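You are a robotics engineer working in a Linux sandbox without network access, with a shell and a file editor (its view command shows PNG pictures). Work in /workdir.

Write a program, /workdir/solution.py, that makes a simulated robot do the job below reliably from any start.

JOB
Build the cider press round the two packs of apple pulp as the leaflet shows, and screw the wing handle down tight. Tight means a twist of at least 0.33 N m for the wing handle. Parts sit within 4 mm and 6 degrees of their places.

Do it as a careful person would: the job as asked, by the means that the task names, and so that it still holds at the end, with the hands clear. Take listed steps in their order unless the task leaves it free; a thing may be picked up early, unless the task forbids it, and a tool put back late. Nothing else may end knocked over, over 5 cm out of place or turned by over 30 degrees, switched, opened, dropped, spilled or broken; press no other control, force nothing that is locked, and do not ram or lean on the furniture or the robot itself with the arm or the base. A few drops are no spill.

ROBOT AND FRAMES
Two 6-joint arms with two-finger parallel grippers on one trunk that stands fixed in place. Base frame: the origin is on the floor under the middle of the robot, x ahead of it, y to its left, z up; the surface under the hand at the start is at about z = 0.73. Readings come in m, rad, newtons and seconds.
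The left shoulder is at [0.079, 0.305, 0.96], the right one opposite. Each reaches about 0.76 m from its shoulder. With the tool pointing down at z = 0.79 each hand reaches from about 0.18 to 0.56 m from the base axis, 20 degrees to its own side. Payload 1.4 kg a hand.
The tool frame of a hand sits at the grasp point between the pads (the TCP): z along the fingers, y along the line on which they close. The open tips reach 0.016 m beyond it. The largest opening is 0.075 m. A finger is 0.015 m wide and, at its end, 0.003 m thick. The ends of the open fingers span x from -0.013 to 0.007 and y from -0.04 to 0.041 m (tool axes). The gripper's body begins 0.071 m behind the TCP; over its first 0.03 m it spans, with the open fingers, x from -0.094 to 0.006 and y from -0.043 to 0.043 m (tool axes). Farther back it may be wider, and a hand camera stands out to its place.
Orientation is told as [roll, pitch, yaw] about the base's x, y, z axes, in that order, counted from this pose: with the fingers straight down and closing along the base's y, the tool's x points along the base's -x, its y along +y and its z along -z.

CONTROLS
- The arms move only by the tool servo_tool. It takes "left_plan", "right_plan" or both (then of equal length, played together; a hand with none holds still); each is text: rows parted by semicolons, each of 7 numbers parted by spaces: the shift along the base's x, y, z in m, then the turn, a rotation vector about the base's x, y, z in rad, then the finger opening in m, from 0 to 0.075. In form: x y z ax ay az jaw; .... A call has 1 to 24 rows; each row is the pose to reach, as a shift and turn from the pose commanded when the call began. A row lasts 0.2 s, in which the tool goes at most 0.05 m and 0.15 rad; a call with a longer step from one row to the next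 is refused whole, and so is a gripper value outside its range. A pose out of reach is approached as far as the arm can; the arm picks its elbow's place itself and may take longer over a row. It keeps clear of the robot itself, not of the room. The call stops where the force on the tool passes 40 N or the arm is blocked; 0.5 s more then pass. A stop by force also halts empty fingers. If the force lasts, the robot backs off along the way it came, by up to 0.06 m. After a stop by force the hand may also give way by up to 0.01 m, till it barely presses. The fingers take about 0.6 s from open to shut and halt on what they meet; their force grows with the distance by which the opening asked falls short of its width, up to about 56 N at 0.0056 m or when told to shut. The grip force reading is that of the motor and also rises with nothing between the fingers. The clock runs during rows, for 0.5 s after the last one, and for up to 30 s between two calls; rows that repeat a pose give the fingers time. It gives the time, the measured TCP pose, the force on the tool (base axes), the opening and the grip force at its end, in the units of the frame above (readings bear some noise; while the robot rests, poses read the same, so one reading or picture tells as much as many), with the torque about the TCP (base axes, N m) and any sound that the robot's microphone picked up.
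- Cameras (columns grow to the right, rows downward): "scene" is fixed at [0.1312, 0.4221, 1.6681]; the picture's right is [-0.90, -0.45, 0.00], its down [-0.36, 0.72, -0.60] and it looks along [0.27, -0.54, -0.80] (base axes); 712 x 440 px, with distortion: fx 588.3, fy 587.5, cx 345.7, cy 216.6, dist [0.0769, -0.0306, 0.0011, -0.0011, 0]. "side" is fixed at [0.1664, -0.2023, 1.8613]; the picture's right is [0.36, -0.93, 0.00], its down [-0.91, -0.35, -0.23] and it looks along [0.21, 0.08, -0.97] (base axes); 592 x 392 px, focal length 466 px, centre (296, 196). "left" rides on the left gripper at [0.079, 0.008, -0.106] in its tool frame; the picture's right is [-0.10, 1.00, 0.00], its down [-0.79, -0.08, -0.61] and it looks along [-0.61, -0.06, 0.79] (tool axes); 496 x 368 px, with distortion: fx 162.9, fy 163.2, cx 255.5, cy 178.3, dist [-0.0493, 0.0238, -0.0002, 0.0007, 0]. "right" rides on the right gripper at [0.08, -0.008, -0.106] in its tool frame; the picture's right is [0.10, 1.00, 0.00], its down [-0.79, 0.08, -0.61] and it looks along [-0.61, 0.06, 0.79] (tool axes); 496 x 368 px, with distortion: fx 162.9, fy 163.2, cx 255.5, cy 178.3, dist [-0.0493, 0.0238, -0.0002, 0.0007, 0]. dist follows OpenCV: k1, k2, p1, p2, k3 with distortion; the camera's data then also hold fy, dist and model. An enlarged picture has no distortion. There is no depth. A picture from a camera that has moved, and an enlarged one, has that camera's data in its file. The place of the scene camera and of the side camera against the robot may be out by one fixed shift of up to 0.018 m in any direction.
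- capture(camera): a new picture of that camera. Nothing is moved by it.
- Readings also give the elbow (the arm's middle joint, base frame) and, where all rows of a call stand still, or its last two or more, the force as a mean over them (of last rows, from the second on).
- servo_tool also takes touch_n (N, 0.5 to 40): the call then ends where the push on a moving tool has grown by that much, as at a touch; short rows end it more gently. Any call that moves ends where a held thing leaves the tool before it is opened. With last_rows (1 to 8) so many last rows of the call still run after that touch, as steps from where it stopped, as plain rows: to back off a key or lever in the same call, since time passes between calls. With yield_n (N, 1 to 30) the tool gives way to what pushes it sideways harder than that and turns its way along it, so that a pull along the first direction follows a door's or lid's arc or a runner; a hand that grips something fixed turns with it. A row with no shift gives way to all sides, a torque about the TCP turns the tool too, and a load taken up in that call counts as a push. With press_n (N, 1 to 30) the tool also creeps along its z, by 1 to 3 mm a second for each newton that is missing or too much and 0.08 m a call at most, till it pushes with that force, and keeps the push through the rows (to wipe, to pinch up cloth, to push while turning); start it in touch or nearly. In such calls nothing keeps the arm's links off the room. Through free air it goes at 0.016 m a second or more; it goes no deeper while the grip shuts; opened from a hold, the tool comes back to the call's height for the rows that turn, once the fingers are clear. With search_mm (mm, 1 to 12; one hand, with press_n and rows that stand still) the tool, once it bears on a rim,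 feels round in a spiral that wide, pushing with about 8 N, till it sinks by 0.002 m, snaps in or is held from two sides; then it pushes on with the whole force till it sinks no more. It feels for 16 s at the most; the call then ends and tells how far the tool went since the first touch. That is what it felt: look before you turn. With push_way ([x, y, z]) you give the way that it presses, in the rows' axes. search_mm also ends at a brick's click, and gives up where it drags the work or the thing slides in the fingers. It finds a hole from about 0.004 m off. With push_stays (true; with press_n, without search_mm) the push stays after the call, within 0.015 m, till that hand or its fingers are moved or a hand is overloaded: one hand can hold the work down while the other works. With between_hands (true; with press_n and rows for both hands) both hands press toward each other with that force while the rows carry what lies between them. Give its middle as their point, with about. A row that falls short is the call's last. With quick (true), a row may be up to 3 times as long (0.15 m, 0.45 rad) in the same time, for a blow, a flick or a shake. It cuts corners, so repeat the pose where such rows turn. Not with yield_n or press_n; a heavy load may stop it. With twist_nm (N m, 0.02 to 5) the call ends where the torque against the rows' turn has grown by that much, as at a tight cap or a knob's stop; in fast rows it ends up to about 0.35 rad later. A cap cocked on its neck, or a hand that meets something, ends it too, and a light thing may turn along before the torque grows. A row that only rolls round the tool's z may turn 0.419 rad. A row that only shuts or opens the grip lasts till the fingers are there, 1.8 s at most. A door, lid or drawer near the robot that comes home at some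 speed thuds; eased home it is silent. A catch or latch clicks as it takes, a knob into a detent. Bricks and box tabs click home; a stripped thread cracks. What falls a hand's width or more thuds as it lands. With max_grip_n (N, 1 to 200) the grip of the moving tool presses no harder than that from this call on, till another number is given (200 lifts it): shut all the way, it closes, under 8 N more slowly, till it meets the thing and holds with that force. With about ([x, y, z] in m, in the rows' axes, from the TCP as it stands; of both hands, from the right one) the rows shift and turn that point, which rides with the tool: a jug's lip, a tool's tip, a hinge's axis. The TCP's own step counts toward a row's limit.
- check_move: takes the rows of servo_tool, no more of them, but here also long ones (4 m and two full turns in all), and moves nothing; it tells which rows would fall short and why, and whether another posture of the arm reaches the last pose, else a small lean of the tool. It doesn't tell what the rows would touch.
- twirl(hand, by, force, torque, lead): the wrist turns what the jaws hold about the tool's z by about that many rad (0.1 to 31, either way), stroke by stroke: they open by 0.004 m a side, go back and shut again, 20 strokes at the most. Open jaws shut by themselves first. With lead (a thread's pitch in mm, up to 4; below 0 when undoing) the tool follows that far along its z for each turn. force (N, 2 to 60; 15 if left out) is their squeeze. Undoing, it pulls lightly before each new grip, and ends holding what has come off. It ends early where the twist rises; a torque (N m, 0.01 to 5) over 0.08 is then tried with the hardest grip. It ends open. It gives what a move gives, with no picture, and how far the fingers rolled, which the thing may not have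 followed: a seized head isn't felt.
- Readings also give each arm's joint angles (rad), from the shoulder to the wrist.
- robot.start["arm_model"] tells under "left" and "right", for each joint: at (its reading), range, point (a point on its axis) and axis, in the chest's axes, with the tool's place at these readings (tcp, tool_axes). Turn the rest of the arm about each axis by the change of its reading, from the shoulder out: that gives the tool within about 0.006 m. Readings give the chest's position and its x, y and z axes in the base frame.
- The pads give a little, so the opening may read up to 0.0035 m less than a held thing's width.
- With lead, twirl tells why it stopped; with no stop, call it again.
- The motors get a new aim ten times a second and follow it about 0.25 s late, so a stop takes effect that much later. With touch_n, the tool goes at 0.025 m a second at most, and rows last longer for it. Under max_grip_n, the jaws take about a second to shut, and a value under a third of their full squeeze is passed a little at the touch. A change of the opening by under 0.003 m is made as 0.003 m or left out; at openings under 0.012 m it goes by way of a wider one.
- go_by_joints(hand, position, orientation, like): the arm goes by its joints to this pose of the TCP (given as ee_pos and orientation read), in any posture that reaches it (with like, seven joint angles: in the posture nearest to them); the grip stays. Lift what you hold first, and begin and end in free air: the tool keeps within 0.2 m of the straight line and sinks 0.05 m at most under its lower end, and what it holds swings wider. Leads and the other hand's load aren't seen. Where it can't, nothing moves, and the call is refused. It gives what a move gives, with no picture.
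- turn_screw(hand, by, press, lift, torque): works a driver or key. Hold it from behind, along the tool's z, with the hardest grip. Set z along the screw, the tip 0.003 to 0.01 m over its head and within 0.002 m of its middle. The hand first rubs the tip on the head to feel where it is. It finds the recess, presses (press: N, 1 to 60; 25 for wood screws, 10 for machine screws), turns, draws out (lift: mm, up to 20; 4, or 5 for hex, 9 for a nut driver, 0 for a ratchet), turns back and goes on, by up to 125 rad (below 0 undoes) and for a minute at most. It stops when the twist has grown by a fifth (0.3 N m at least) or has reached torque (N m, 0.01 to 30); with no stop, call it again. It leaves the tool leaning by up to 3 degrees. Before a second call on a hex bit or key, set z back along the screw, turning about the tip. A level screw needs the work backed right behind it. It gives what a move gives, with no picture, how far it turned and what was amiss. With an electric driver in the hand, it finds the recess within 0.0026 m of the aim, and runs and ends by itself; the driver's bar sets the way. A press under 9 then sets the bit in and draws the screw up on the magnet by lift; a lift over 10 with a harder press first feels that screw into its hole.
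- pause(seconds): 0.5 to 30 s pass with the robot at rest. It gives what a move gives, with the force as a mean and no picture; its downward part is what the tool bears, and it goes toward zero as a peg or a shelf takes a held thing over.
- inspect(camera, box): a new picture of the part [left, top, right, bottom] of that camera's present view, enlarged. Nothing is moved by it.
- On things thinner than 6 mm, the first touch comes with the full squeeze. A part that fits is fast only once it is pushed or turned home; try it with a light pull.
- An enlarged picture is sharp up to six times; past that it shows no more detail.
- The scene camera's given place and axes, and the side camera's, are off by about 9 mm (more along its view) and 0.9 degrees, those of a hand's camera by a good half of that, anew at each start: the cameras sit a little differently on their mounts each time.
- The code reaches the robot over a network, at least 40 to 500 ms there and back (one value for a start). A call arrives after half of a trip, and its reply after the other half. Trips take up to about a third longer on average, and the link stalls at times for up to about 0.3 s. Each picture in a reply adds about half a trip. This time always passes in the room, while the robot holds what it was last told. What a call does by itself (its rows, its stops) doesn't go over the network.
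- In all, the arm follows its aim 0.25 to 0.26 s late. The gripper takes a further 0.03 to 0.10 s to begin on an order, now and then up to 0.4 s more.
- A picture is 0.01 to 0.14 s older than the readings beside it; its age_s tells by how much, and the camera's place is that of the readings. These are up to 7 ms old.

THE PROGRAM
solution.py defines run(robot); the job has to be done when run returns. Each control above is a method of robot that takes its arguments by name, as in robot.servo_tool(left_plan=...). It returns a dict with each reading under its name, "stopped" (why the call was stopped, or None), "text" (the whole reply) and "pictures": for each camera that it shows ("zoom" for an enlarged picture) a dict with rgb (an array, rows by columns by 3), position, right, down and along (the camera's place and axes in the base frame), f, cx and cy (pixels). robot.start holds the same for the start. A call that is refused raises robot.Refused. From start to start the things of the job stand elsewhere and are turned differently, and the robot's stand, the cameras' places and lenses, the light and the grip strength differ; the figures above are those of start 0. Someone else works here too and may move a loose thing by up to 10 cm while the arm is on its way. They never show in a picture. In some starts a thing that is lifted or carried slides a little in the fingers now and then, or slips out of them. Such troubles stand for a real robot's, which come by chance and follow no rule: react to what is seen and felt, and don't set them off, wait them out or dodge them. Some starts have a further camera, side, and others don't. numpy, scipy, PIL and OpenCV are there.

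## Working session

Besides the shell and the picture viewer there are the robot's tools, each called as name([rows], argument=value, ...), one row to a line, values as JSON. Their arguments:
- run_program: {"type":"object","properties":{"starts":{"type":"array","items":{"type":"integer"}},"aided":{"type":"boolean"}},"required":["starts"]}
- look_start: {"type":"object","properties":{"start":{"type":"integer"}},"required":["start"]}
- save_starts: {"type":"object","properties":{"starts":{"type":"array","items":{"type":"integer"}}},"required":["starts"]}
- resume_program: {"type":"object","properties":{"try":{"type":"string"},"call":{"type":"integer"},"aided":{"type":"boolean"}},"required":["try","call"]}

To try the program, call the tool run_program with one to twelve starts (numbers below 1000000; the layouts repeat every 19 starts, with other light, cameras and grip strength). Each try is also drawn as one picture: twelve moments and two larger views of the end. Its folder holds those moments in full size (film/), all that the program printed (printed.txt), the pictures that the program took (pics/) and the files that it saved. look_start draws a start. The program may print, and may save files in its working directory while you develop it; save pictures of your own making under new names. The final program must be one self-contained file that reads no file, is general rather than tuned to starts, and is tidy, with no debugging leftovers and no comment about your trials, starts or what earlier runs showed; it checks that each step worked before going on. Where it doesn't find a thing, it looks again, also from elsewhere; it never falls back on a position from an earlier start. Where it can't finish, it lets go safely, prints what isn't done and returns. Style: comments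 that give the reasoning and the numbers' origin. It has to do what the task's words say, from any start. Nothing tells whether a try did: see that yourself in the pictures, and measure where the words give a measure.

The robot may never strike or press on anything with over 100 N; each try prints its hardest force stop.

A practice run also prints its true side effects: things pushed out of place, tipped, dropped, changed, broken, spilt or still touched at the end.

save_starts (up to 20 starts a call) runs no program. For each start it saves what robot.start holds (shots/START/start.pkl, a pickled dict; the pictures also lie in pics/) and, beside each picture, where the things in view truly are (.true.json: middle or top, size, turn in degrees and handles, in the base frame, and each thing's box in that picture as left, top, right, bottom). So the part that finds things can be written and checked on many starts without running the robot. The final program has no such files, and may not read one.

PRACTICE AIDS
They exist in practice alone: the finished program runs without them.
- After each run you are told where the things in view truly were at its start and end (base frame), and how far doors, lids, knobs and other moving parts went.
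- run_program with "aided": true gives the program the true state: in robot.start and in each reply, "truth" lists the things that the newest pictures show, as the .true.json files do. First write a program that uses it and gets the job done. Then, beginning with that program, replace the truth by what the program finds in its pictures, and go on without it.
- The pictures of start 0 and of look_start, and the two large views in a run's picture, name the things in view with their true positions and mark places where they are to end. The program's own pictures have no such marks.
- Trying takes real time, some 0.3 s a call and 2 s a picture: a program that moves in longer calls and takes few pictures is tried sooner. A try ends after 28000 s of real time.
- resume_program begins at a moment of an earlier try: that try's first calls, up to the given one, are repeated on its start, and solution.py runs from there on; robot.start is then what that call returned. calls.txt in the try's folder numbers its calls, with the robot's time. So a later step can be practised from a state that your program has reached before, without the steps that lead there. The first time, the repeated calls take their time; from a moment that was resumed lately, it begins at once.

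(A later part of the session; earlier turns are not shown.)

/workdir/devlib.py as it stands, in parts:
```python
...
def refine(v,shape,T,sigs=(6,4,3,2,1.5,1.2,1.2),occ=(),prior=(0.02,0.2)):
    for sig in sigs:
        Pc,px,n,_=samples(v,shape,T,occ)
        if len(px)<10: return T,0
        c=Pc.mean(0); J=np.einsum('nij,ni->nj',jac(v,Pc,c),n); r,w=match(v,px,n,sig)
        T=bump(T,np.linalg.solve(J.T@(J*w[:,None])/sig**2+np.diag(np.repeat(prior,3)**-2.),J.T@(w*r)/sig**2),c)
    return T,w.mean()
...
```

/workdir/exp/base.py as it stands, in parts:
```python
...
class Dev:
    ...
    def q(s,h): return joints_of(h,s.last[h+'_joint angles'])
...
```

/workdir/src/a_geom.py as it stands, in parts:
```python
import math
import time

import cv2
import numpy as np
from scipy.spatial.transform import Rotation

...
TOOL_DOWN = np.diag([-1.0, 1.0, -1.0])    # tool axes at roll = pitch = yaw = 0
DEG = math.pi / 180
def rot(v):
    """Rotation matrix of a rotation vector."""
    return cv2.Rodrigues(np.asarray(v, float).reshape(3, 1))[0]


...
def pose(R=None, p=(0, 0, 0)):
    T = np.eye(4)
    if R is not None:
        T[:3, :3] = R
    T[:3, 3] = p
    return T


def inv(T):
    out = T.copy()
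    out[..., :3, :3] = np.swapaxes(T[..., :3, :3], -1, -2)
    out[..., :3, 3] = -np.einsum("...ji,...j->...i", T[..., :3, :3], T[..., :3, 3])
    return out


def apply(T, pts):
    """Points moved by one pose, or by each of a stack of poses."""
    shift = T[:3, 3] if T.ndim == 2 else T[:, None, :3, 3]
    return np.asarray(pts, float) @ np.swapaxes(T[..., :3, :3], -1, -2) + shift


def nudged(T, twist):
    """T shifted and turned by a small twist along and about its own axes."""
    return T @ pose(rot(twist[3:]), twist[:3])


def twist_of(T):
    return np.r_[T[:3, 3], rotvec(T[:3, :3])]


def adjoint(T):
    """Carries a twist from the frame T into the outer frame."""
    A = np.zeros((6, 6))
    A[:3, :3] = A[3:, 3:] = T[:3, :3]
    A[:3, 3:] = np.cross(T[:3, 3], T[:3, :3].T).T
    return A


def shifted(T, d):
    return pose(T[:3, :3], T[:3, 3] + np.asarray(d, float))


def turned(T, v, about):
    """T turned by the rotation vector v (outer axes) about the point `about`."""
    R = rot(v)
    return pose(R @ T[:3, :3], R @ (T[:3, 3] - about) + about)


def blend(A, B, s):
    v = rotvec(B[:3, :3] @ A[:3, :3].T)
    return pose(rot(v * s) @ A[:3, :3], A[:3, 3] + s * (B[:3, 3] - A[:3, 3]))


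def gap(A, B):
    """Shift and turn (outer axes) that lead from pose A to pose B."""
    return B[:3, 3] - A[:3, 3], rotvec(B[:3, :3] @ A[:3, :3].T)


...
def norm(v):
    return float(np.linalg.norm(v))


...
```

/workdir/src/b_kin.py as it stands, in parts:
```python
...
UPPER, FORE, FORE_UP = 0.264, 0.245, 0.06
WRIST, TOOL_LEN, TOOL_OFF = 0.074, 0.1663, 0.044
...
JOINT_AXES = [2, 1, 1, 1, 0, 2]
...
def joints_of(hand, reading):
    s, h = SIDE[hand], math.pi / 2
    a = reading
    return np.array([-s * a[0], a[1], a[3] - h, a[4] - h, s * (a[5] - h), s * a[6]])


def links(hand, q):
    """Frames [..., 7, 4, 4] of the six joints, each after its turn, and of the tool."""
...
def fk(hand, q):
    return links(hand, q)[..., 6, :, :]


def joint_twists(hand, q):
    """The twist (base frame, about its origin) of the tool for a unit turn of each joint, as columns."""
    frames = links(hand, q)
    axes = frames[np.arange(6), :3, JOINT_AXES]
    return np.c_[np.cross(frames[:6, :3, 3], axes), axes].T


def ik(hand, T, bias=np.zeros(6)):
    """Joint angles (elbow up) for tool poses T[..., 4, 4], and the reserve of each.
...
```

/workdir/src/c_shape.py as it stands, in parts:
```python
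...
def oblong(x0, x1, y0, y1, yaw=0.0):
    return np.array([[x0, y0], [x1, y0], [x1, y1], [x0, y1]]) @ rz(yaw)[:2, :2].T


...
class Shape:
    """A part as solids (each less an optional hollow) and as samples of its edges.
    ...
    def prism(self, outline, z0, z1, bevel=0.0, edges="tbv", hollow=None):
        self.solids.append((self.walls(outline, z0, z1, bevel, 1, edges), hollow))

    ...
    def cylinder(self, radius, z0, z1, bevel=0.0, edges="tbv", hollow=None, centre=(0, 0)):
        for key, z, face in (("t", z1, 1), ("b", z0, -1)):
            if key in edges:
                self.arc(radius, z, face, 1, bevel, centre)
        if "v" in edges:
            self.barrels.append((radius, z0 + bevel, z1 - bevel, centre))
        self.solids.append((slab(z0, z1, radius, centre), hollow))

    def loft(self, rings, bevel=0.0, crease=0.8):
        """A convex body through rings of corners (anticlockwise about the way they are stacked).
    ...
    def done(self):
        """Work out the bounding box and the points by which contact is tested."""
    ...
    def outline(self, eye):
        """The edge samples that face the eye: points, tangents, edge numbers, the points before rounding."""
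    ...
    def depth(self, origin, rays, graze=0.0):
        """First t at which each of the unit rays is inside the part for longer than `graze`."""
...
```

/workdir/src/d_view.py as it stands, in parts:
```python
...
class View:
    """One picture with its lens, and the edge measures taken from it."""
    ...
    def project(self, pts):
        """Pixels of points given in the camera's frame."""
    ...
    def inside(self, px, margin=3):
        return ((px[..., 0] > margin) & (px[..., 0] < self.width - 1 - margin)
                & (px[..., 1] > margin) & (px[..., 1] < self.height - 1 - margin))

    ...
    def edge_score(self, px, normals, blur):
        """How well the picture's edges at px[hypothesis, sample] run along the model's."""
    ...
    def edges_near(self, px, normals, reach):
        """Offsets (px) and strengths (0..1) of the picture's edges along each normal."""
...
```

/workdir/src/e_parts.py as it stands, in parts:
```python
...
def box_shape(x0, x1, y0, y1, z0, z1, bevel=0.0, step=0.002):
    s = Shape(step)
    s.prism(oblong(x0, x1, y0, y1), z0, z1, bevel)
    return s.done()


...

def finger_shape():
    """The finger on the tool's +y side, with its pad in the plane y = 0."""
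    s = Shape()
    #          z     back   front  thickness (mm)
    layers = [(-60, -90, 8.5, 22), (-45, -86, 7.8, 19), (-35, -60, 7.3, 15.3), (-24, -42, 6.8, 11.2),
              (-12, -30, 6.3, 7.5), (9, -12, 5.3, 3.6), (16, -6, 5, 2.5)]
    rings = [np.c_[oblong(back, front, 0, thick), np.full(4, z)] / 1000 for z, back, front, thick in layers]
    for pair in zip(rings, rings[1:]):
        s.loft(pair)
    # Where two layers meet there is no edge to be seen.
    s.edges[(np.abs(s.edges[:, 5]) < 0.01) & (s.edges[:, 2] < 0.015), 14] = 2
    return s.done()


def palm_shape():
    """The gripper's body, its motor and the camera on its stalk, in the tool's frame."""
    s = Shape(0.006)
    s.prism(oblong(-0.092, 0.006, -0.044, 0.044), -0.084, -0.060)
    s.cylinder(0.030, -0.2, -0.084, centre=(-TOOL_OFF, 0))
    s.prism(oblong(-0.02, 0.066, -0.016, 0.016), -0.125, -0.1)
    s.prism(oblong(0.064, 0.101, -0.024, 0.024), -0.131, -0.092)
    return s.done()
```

View /tmp/a.png

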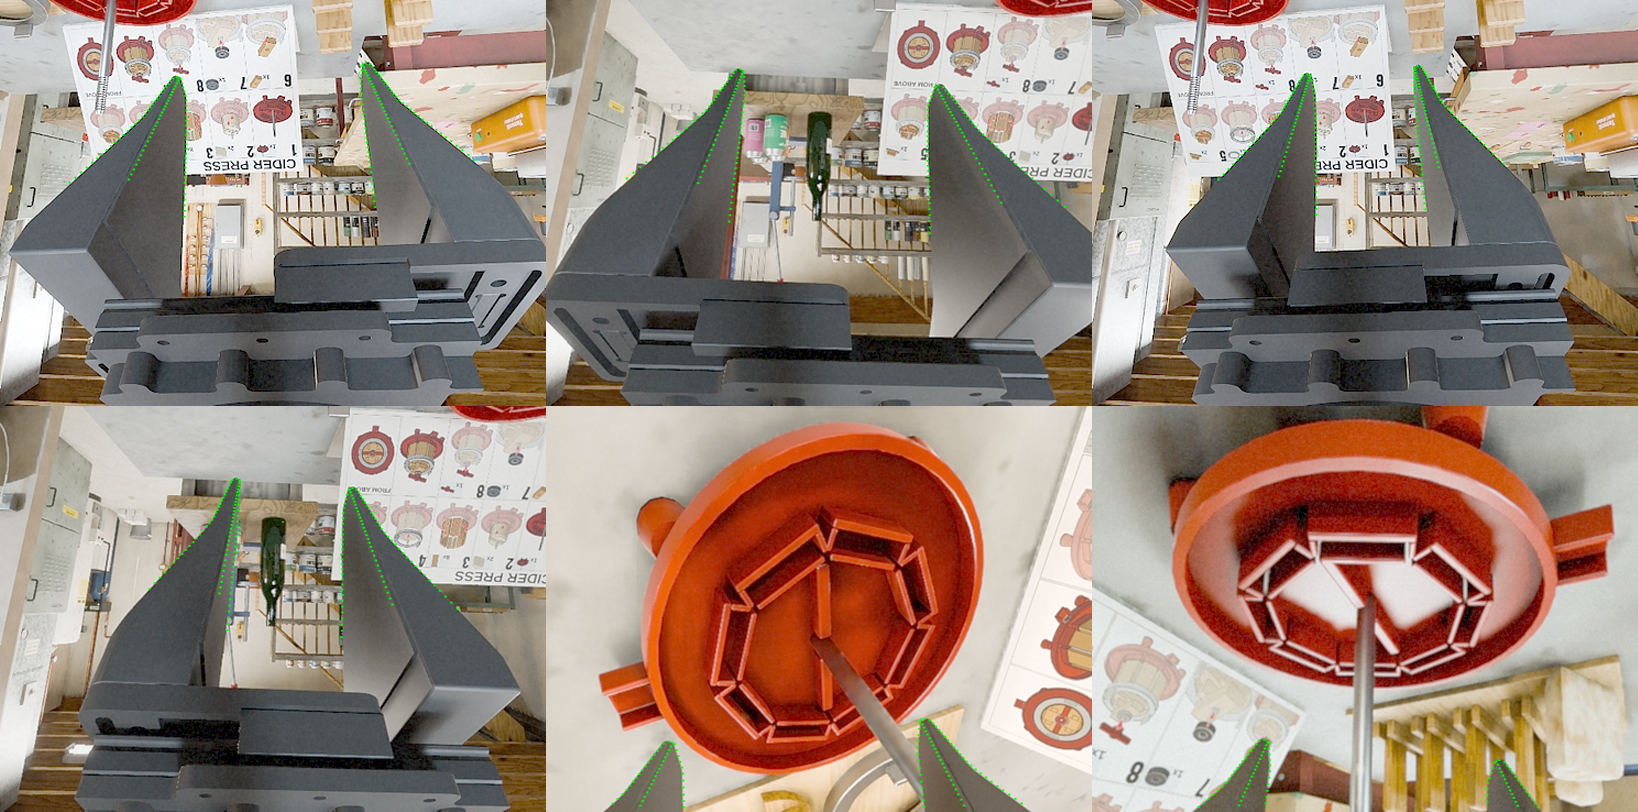

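```bash
cd /workdir; python3 - <<'E'
s=open('src/e_parts.py').read()
a=s.index('def finger_shape'); 
s=s[:a]+'''def finger_shape():
    """The finger on the tool's +y side, with its pad in the plane y = 0."""
    s = Shape()
    # In mm: z, then x of the back and of the front, then y of the outside.
    layers = [(-57, -90, 10, 22), (-45, -86, 9.4, 17.8), (-35, -60, 8.7, 14.3), (-24, -37.8, 7.9, 10.3),
              (-12, -27.7, 7, 6.7), (9, -12.1, 5.5, 4.2), (16, -6, 5, 3.2)]
    rings = [np.c_[oblong(back, front, 0.5, outside), np.full(4, z)] / 1000 for z, back, front, outside in layers]
    for pair in zip(rings, rings[1:]):
        s.loft(pair)
    # No edge shows where two layers meet, and near its root the finger is only roughly of this shape.
    x, z, level = s.edges[:, 0], s.edges[:, 2], np.abs(s.edges[:, 5]) < 0.01
    s.edges[(level & (z < 0.015)) | (z < -0.045) | ((z < -0.024) & (x < 0)), 14] = 2
    return s.done()


def palm_shape():
    """The gripper's body and motor, in the tool's frame."""
    s = Shape(0.006)
    s.prism(oblong(-0.092, 0.008, -0.044, 0.044), -0.084, -0.057)
    s.cylinder(0.030, -0.2, -0.084, centre=(-TOOL_OFF, 0))
    return s.done()


def stalk_shape():
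    """The hand's camera on its stalk, in the tool's frame."""
    s = Shape(0.006)
    s.prism(oblong(-0.02, 0.066, -0.016, 0.016), -0.125, -0.1)
    s.prism(oblong(0.064, 0.101, -0.024, 0.024), -0.131, -0.092)
    return s.done()


FINGER, PALM, STALK = finger_shape(), palm_shape(), stalk_shape()
MIRROR = np.diag([1.0, -1, 1, 1])
# Boxes round the upper arm, the forearm and the wrist, each with the joint whose frame it rides in.
LIMBS = [(1, box_shape(-0.04, 0.04, -0.045, 0.045, -0.04, UPPER + 0.04, step=0.015)),
         (2, box_shape(-0.04, FORE + 0.035, -0.04, 0.04, 0.015, FORE_UP + 0.035, step=0.015)),
         (3, box_shape(-0.04, 0.06, -0.04, 0.04, -WRIST - 0.035, 0.035, step=0.012))]
'''
open('src/e_parts.py','w').write(s)
s=open('src/a_geom.py').read()
s=s.replace('import time\n','').replace('from scipy.spatial','from scipy.linalg import block_diag\nfrom scipy.spatial')
s+='''def stack(T, shifts):
    """Copies of the pose or poses T, moved by `shifts` (outer axes)."""
    shifts = np.asarray(shifts, float)
    out = np.broadcast_to(T, np.broadcast_shapes(T.shape[:-2], shifts.shape[:-1]) + (4, 4)).copy()
    out[..., :3, 3] += shifts
    return out


'''
a=s.index('def shifted'); b=s.index('def turned')
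s=s[:a]+s[b:]
s=s.replace('def stack(','def shifted(')
open('src/a_geom.py','w').write(s)
E
cat > src/f_belief.py <<'E'
# -------------------------------------------------------------------- belief
class Belief:
    """One Kalman filter over the errors of everything whose pose matters.

    Cameras, arms and things all enrol here. A picture tells how a thing lies
    against a camera; the filter shares the surprise out among them, so the arms
    and cameras get calibrated by the same looks that find the parts.
    """

    def __init__(self):
        self.cov = np.zeros((0, 0))
        self.members = []

    def enrol(self, member, spread):
        start = len(self.cov)
        self.cov = block_diag(self.cov, np.diag(np.square(spread)))
        self.members.append(member)
        return slice(start, len(self.cov))

    def relation(self, frame, other):
        """How the twist of `frame` against `other` (None: the base), in its own axes, hangs on the errors."""
        return adjoint(inv(frame.T)) @ (frame.jacobian() - (other.jacobian() if other else 0))

    def spread(self, frame, other):
        H = self.relation(frame, other)
        return H @ self.cov @ H.T

    def fuse(self, frame, other, seen, info, pull=np.zeros(6)):
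        """Take in that `frame` lies at `seen` in `other`; info and pull are the fit's curvature and slope."""
        applied = np.zeros(len(self.cov))
        for _ in range(3):
            H = self.relation(frame, other)
            miss = twist_of(inv(frame.T) @ (other.T if other else np.eye(4)) @ seen)
            PH = self.cov @ H.T
            gain = PH @ np.linalg.inv(np.eye(6) + info @ H @ PH)
            errors = gain @ (info @ (miss + H @ applied) + pull)
            for member in self.members:
                member.correct((errors - applied)[member.slot])
            applied = errors
        self.cov -= gain @ info @ PH.T
        self.cov = (self.cov + self.cov.T) / 2


class Frame:
    """A pose in a parent frame (None: the base), with an uncertain twist in its own axes."""

    def __init__(self, belief, parent, local, spread):
        self.belief, self.parent, self.local = belief, parent, local
        self.slot = belief.enrol(self, spread)

    @property
    def T(self):
        return self.parent.T @ self.local if self.parent else self.local

    def jacobian(self):
        J = self.parent.jacobian() if self.parent else np.zeros((6, len(self.belief.cov)))
        J[:, self.slot] += adjoint(self.T)
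        return J

    def correct(self, errors):
        self.local = nudged(self.local, errors)

    def attach(self, parent):
        """From now on ride with `parent`."""
        H, cov = self.belief.relation(self, parent), self.belief.cov
        self.local = inv(parent.T) @ self.T if parent else self.T
        self.parent = parent
        cov[self.slot] = H @ cov
        cov[:, self.slot] = cov @ H.T

    def loosen(self, spread, axes=None):
        """Allow for an unseen shift and turn along and about `axes` (its own if None)."""
        A = np.eye(6) if axes is None else adjoint(inv(self.T) @ axes)
        self.belief.cov[self.slot, self.slot] += A @ np.diag(np.square(spread)) @ A.T

    def reset(self, parent, local, spread, axes=None):
        """Forget what was known, and start anew."""
        self.parent, self.local = parent, local
        self.belief.cov[self.slot] = self.belief.cov[:, self.slot] = 0
        self.loosen(spread, axes)


def spread6(shift, turn):
    """Six spreads from one or three for the shift (mm) and for the turn (degrees)."""
    return np.r_[np.ones(3) * shift / 1000, np.ones(3) * turn * DEG]


E
cat > src/g_arm.py <<'E'
# ---------------------------------------------------------------------- arms
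class Trouble(Exception):
    """A step did not go as planned."""


class Arm:
    """One arm: where its tool truly is, and moves to true poses.

    The true joint angles are the read ones plus fixed offsets (the task gives 2
    to 6 degrees at the tool) plus a sag in proportion to the hand's lever about
    each joint. What is left is play, a twist of the tool that fades as it moves.
    """

    PLAY = spread6(0.8, 0.15)

    def __init__(self, robot, belief, hand):
        self.robot, self.belief, self.hand = robot, belief, hand
        self.errors = np.zeros(18)
        offsets, sags = [0.02, 0.02, 0.025, 0.05, 0.05, 0.04], [0, 0.03, 0.03, 0.1, 0.1, 0.1]
        self.slot = belief.enrol(self, np.r_[offsets, sags, self.PLAY])
        self.reading = self.held = None
        self.read(robot.start)
        self.aim, self.jaw = self.reading, self.opening

    def read(self, reply):
        self.angles = joints_of(self.hand, reply[self.hand + "_joint angles"])
        turn = Rotation.from_euler("xyz", reply[self.hand + "_orientation"]).as_matrix()
        # The pose and the joint angles are read with separate noise, so their mean is better than either.
        reading = blend(pose(turn @ TOOL_DOWN, reply[self.hand + "_ee_pos"]), fk(self.hand, self.angles), 0.4)
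        self.opening = reply[self.hand + "_finger_gap"]
        self.force, self.torque = (np.array(reply[self.hand + key]) for key in ("_wrist_force", "_wrist_torque"))
        if self.reading is not None:
            shift, turn = gap(self.reading, reading)
            keep = math.exp(-norm(shift) / 0.08 - norm(turn) / 0.4 - 0.06 * (norm(shift) > 0.00025))
            play, cov = slice(self.slot.start + 12, self.slot.stop), self.belief.cov
            self.errors[12:] *= keep
            cov[play] *= keep
            cov[:, play] *= keep
            cov[play, play] += np.diag(self.PLAY ** 2) * (1 - keep ** 2)
        self.reading = reading
        self.levers = self.levers_at(self.angles)
        self.residue = inv(fk(self.hand, self.angles)) @ reading
        self.correct(0)

    def levers_at(self, q):
        """Each joint's lever to the weight of the gripper, which centres 0.1 m behind the TCP."""
        frames = links(self.hand, q)
        weight = frames[..., 6, :3, :] @ [-0.04, 0, -0.1, 1]
        arms = weight[..., None, :] - frames[..., :6, :3, 3]
        axes = np.stack([frames[..., n, :3, k] for n, k in enumerate(JOINT_AXES)], -2)
        return -np.cross(axes, arms)[..., 2]

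    def bias(self, q):
        return self.errors[:6] + self.errors[6:12] * self.levers_at(q)

    def correct(self, errors):
        self.errors = self.errors + errors
        self.q = self.angles + self.errors[:6] + self.errors[6:12] * self.levers
        self.T = nudged(fk(self.hand, self.q) @ self.residue, self.errors[12:])

    def jacobian(self):
        J, twists = np.zeros((6, len(self.belief.cov))), joint_twists(self.hand, self.q)
        J[:, self.slot] = np.c_[twists, twists * self.levers, adjoint(self.T)]
        return J

    def solve(self, T):
        return ik(self.hand, T, self.q - self.angles)

    def bodies(self, q=None, opening=None, tool=None):
        """Shapes and poses of the fingers, palm, camera and limbs, now or at other joint angles."""
        frames = links(self.hand, self.q if q is None else q)
        if tool is None:
            tool = self.T if q is None else frames[..., 6, :, :]
        out = shifted(np.eye(4), np.multiply.outer(self.opening if opening is None else opening, [0, 0.5, 0]))
        return ([(FINGER, tool @ out), (FINGER, tool @ MIRROR @ out), (PALM, tool), (STALK, tool)]
                + [(shape, frames[..., joint, :, :]) for joint, shape in LIMBS])

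    def as_read(self, q):
        """The tool pose that the motors read at the true joint angles q."""
        return fk(self.hand, q - self.bias(q - (self.q - self.angles)))

    def run(self, aims, **options):
        """Command a row for each of `aims` (poses as the motors read them); returns why it stopped, or None."""
        for k in range(0, len(aims), 24):
            rows = [np.r_[np.concatenate(gap(self.aim, T)), self.jaw] for T in aims[k:k + 24]]
            plan = "; ".join(" ".join(f"{value:.5f}" for value in row) for row in rows)
            reply = self.robot.servo_tool(**{self.hand + "_plan": plan}, **options)
            self.read(reply)
            self.aim = self.reading if reply["stopped"] else aims[k:k + 24][-1]
            if reply["stopped"]:
                return reply["stopped"]
        return None

    def paced(self, aims, pace):
        """Rows from the present aim through `aims`, of at most `pace` m and 4 rad a metre of it, easing in and out."""
        aims = [self.aim, *aims]
        steps = [max(norm(d) / pace, norm(w) / min(0.14, 4 * pace + 0.02), 1e-6)
                 for d, w in map(gap, aims, aims[1:])]
        marks = np.r_[0, np.cumsum(steps)]
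        n = math.ceil(marks[-1] + (1.0 if marks[-1] > 1 else 0))
        speed = np.ones(n)
        speed[[0, -1]] = 0.5 if n > 2 else 1
        rows = []
        for mark in np.cumsum(speed) / speed.sum() * marks[-1]:
            k = min(np.searchsorted(marks, mark) - 1, len(steps) - 1)
            rows.append(blend(aims[k], aims[k + 1], (mark - marks[k]) / steps[k]))
        return rows

    def follow(self, path):
        """Go through true joint angles in free air."""
        self.aim = self.reading
        stopped = self.run(self.paced(list(self.as_read(np.array(path))), 0.03 if self.held else 0.042))
        if stopped:
            raise Trouble(f"the {self.hand} arm was stopped on its way: {stopped}")

    def aim_for(self, T):
        """The aim that takes the tool to the true pose T, if it trails its aim as it does now."""
        here, there = (self.as_read(self.solve(X)[0]) for X in (self.T, T))
        shift, turn = gap(here, there)
        return pose(rot(turn) @ self.aim[:3, :3], self.aim[:3, 3] + shift)

    def line(self, T, pace=0.015, **options):
        """Go straight to the true pose T."""
        n = 1 + int(norm(gap(self.T, T)[0]) / 0.03 + norm(gap(self.T, T)[1]) / 0.2)
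        return self.run(self.paced([self.aim_for(blend(self.T, T, (k + 1) / n)) for k in range(n)], pace), **options)

    def settle(self, T, within=0.0012, point=np.zeros(3), tries=4):
        """Go straight to T in free air, and on till `point` (tool frame) is `within` of its place."""
        for _ in range(tries):
            if norm(apply(self.T, point) - apply(T, point)) < within and norm(gap(self.T, T)[1]) < 8 * within:
                break
            stopped = self.line(T)
            if stopped:
                raise Trouble(f"the {self.hand} arm was stopped: {stopped}")

    def fingers(self, opening, **options):
        self.jaw = min(0.075, max(0.0, opening))
        self.run([self.aim] * 2, **options)


E
cat > src/h_sight.py <<'E'
# --------------------------------------------------------------------- sight
class Camera(Frame):
    """A camera, fixed or on an arm. The task gives 9 mm and 0.9 degrees for the former, half for the latter."""

    def __init__(self, belief, name, picture, arm=None):
        self.name, self.lens = name, View(picture)
        if arm:
            super().__init__(belief, arm, inv(arm.reading) @ self.lens.given, spread6(4, 0.6))
        else:
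            super().__init__(belief, None, self.lens.given, spread6([10, 10, 14], 0.9))

    def box_round(self, pts):
        """The part of the picture that holds the points, enlarged six times at the most; None if out of view."""
        pts = apply(inv(self.T), pts)
        px = self.lens.project(pts[pts[:, 2] > 0.02])
        size = np.array([self.lens.width, self.lens.height], float)
        if not self.lens.inside(px).any():
            return None
        low, high = np.clip(px.min(0), 0, size), np.clip(px.max(0), 0, size)
        half = size / 2 * min(1, max(1 / 6, 1.12 * ((high - low) / size).max()))
        middle = np.clip((low + high) / 2, half, size - half)
        return [int(round(v)) for v in np.r_[middle - half, middle + half]]


class Outline:
    """The edge samples of a shape at pose X (camera frame) that neither it nor `screens` hide."""

    def __init__(self, lens, shape, X, screens=(), most=500):
        self.lens = lens
        points, tangents, stretch, sharp = shape.outline(inv(X)[:3, 3])
        pick = np.arange(0, len(points), max(1, len(points) / (2 * most))).astype(int)
        self.points, self.tangents = points[pick], tangents[pick]
        ends = apply(X, sharp[pick])
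        ranges = np.linalg.norm(ends, axis=1)
        px, _, length = self.place(X)
        keep = lens.inside(px) & (ends[:, 2] > 0.02) & (length * ranges > 0.25 * lens.focal[0])
        for k, (screen, T) in enumerate([(shape, X), *screens]):
            if keep.any():
                rays = (ends[keep] / ranges[keep, None]) @ T[:3, :3]
                keep[keep] = screen.depth(inv(T)[:3, 3], rays, 0.0006) > ranges[keep] - (0.003 if k else 0.0012)
        self.points, self.tangents = self.points[keep], self.tangents[keep]
        self.count = int(keep.sum())
        self.scale = lens.focal[0] / np.maximum(ends[keep, 2], 0.02)
        _, index, members = np.unique(stretch[pick][keep], return_inverse=True, return_counts=True)
        # A stretch of edge counts as one measurement, and a short one as less.
        self.share = 1 / np.maximum(members[index], 4)

    def place(self, X):
        """Pixels and normals of the samples at pose X, and how many pixels a metre along the edge makes."""
        px = self.lens.project(apply(X, self.points))
        along = (self.lens.project(apply(X, self.points + 1e-4 * self.tangents)) - px) / 1e-4
        length = np.linalg.norm(along, axis=1) + 1e-9
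        return px, along[:, ::-1] * [-1, 1] / length[:, None], length

    def motion(self, X):
        """How the pixels move with a twist of the shape: [sample, 2, 6]."""
        px = self.lens.project(apply(X, self.points))
        moved = np.array([nudged(X, 1e-6 * twist) for twist in np.eye(6)])
        return np.moveaxis(self.lens.project(apply(moved, self.points)) - px, 0, 2) / 1e-6

    def error(self, rough):
        """Spread (px) of a stretch about the model, for a shape that is true to `rough` m."""
        return np.hypot(0.45, rough * self.scale)


class Fit:
    """The pose of an outline that suits a picture best, from a start and held by a prior at X0."""

    def __init__(self, view, outline, X0, prior, rough, start, gates):
        firmness, error = np.linalg.inv(prior), outline.error(rough)
        X = nudged(X0, start)
        for gate in (*gates, 0, 0):
            gate = np.hypot(gate, np.hypot(0.9, error))
            px, normals, _ = outline.place(X)
            offsets, strengths = view.edges_near(px, normals, int(2.5 * gate.max() + 1))
            strengths = strengths * np.exp(-0.5 * (offsets / gate[:, None]) ** 2)
            best = np.arange(outline.count), strengths.argmax(1)
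            miss, match = offsets[best], strengths[best]
            J = np.einsum("nij,ni->nj", outline.motion(X), normals)
            weights = match * outline.share / (gate ** 2 - 0.9 ** 2)
            self.pose, self.info, self.pull = X, J.T @ (J * weights[:, None]), J.T @ (weights * miss)
            away = twist_of(inv(X0) @ X)
            X = nudged(X, np.linalg.solve(self.info + firmness, self.pull - firmness @ away))
        self.stretches = outline.share.sum()
        self.quality = float(match @ outline.share / self.stretches)
        self.surprise = float(away @ firmness @ away)
        self.merit = 3 * self.quality * min(self.stretches, 40) - self.surprise / 2


def match(view, outline, X0, prior, rough):
    """Fit an outline to a picture; where the prior leaves it more than a few pixels, try many starts."""
    px, normals, _ = outline.place(X0)
    motion = outline.motion(X0)
    across = np.einsum("nij,ni->nj", motion, normals)
    reach = math.sqrt(np.einsum("ni,ij,nj->n", across, prior, across).mean())
    fits = [Fit(view, outline, X0, prior, rough, np.zeros(6), [min(reach, 5), min(reach / 2, 2)])]
    if reach > 2:
        rng = np.random.default_rng(1)
        root = np.linalg.cholesky(prior)
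        few = rng.permutation(outline.count)[:160]
        draws = 1.3 * rng.normal(size=(int(min(4000, 300 * reach)), 6))
        blur = min(8, 2 + int(reach / 4))
        while True:
            moved = px[few] + np.einsum("nij,hj->hni", motion[few] @ root, draws)
            scores = view.edge_score(moved, normals[few], blur).mean(1) - 0.002 * (draws ** 2).sum(1)
            draws = draws[np.argsort(-scores)[:25]]
            if blur <= 1:
                break
            draws = np.vstack([draws, np.repeat(draws, 30, 0) + rng.normal(size=(750, 6)) * min(0.5, blur / reach)])
            blur = int(blur / 1.5)
        tried = [np.zeros(6)]
        for twist in draws @ root.T:
            if len(tried) < 5 and all(np.abs(across @ (twist - other)).mean() > 1.5 for other in tried):
                tried.append(twist)
                fits.append(Fit(view, outline, X0, prior, rough, twist, [3, 2, 1]))
    return max(fits, key=lambda fit: fit.merit)


E
ls src
```

```text
a_geom.py
b_kin.py
c_shape.py
d_view.py
e_parts.py
f_belief.py
g_arm.py
h_sight.py
```

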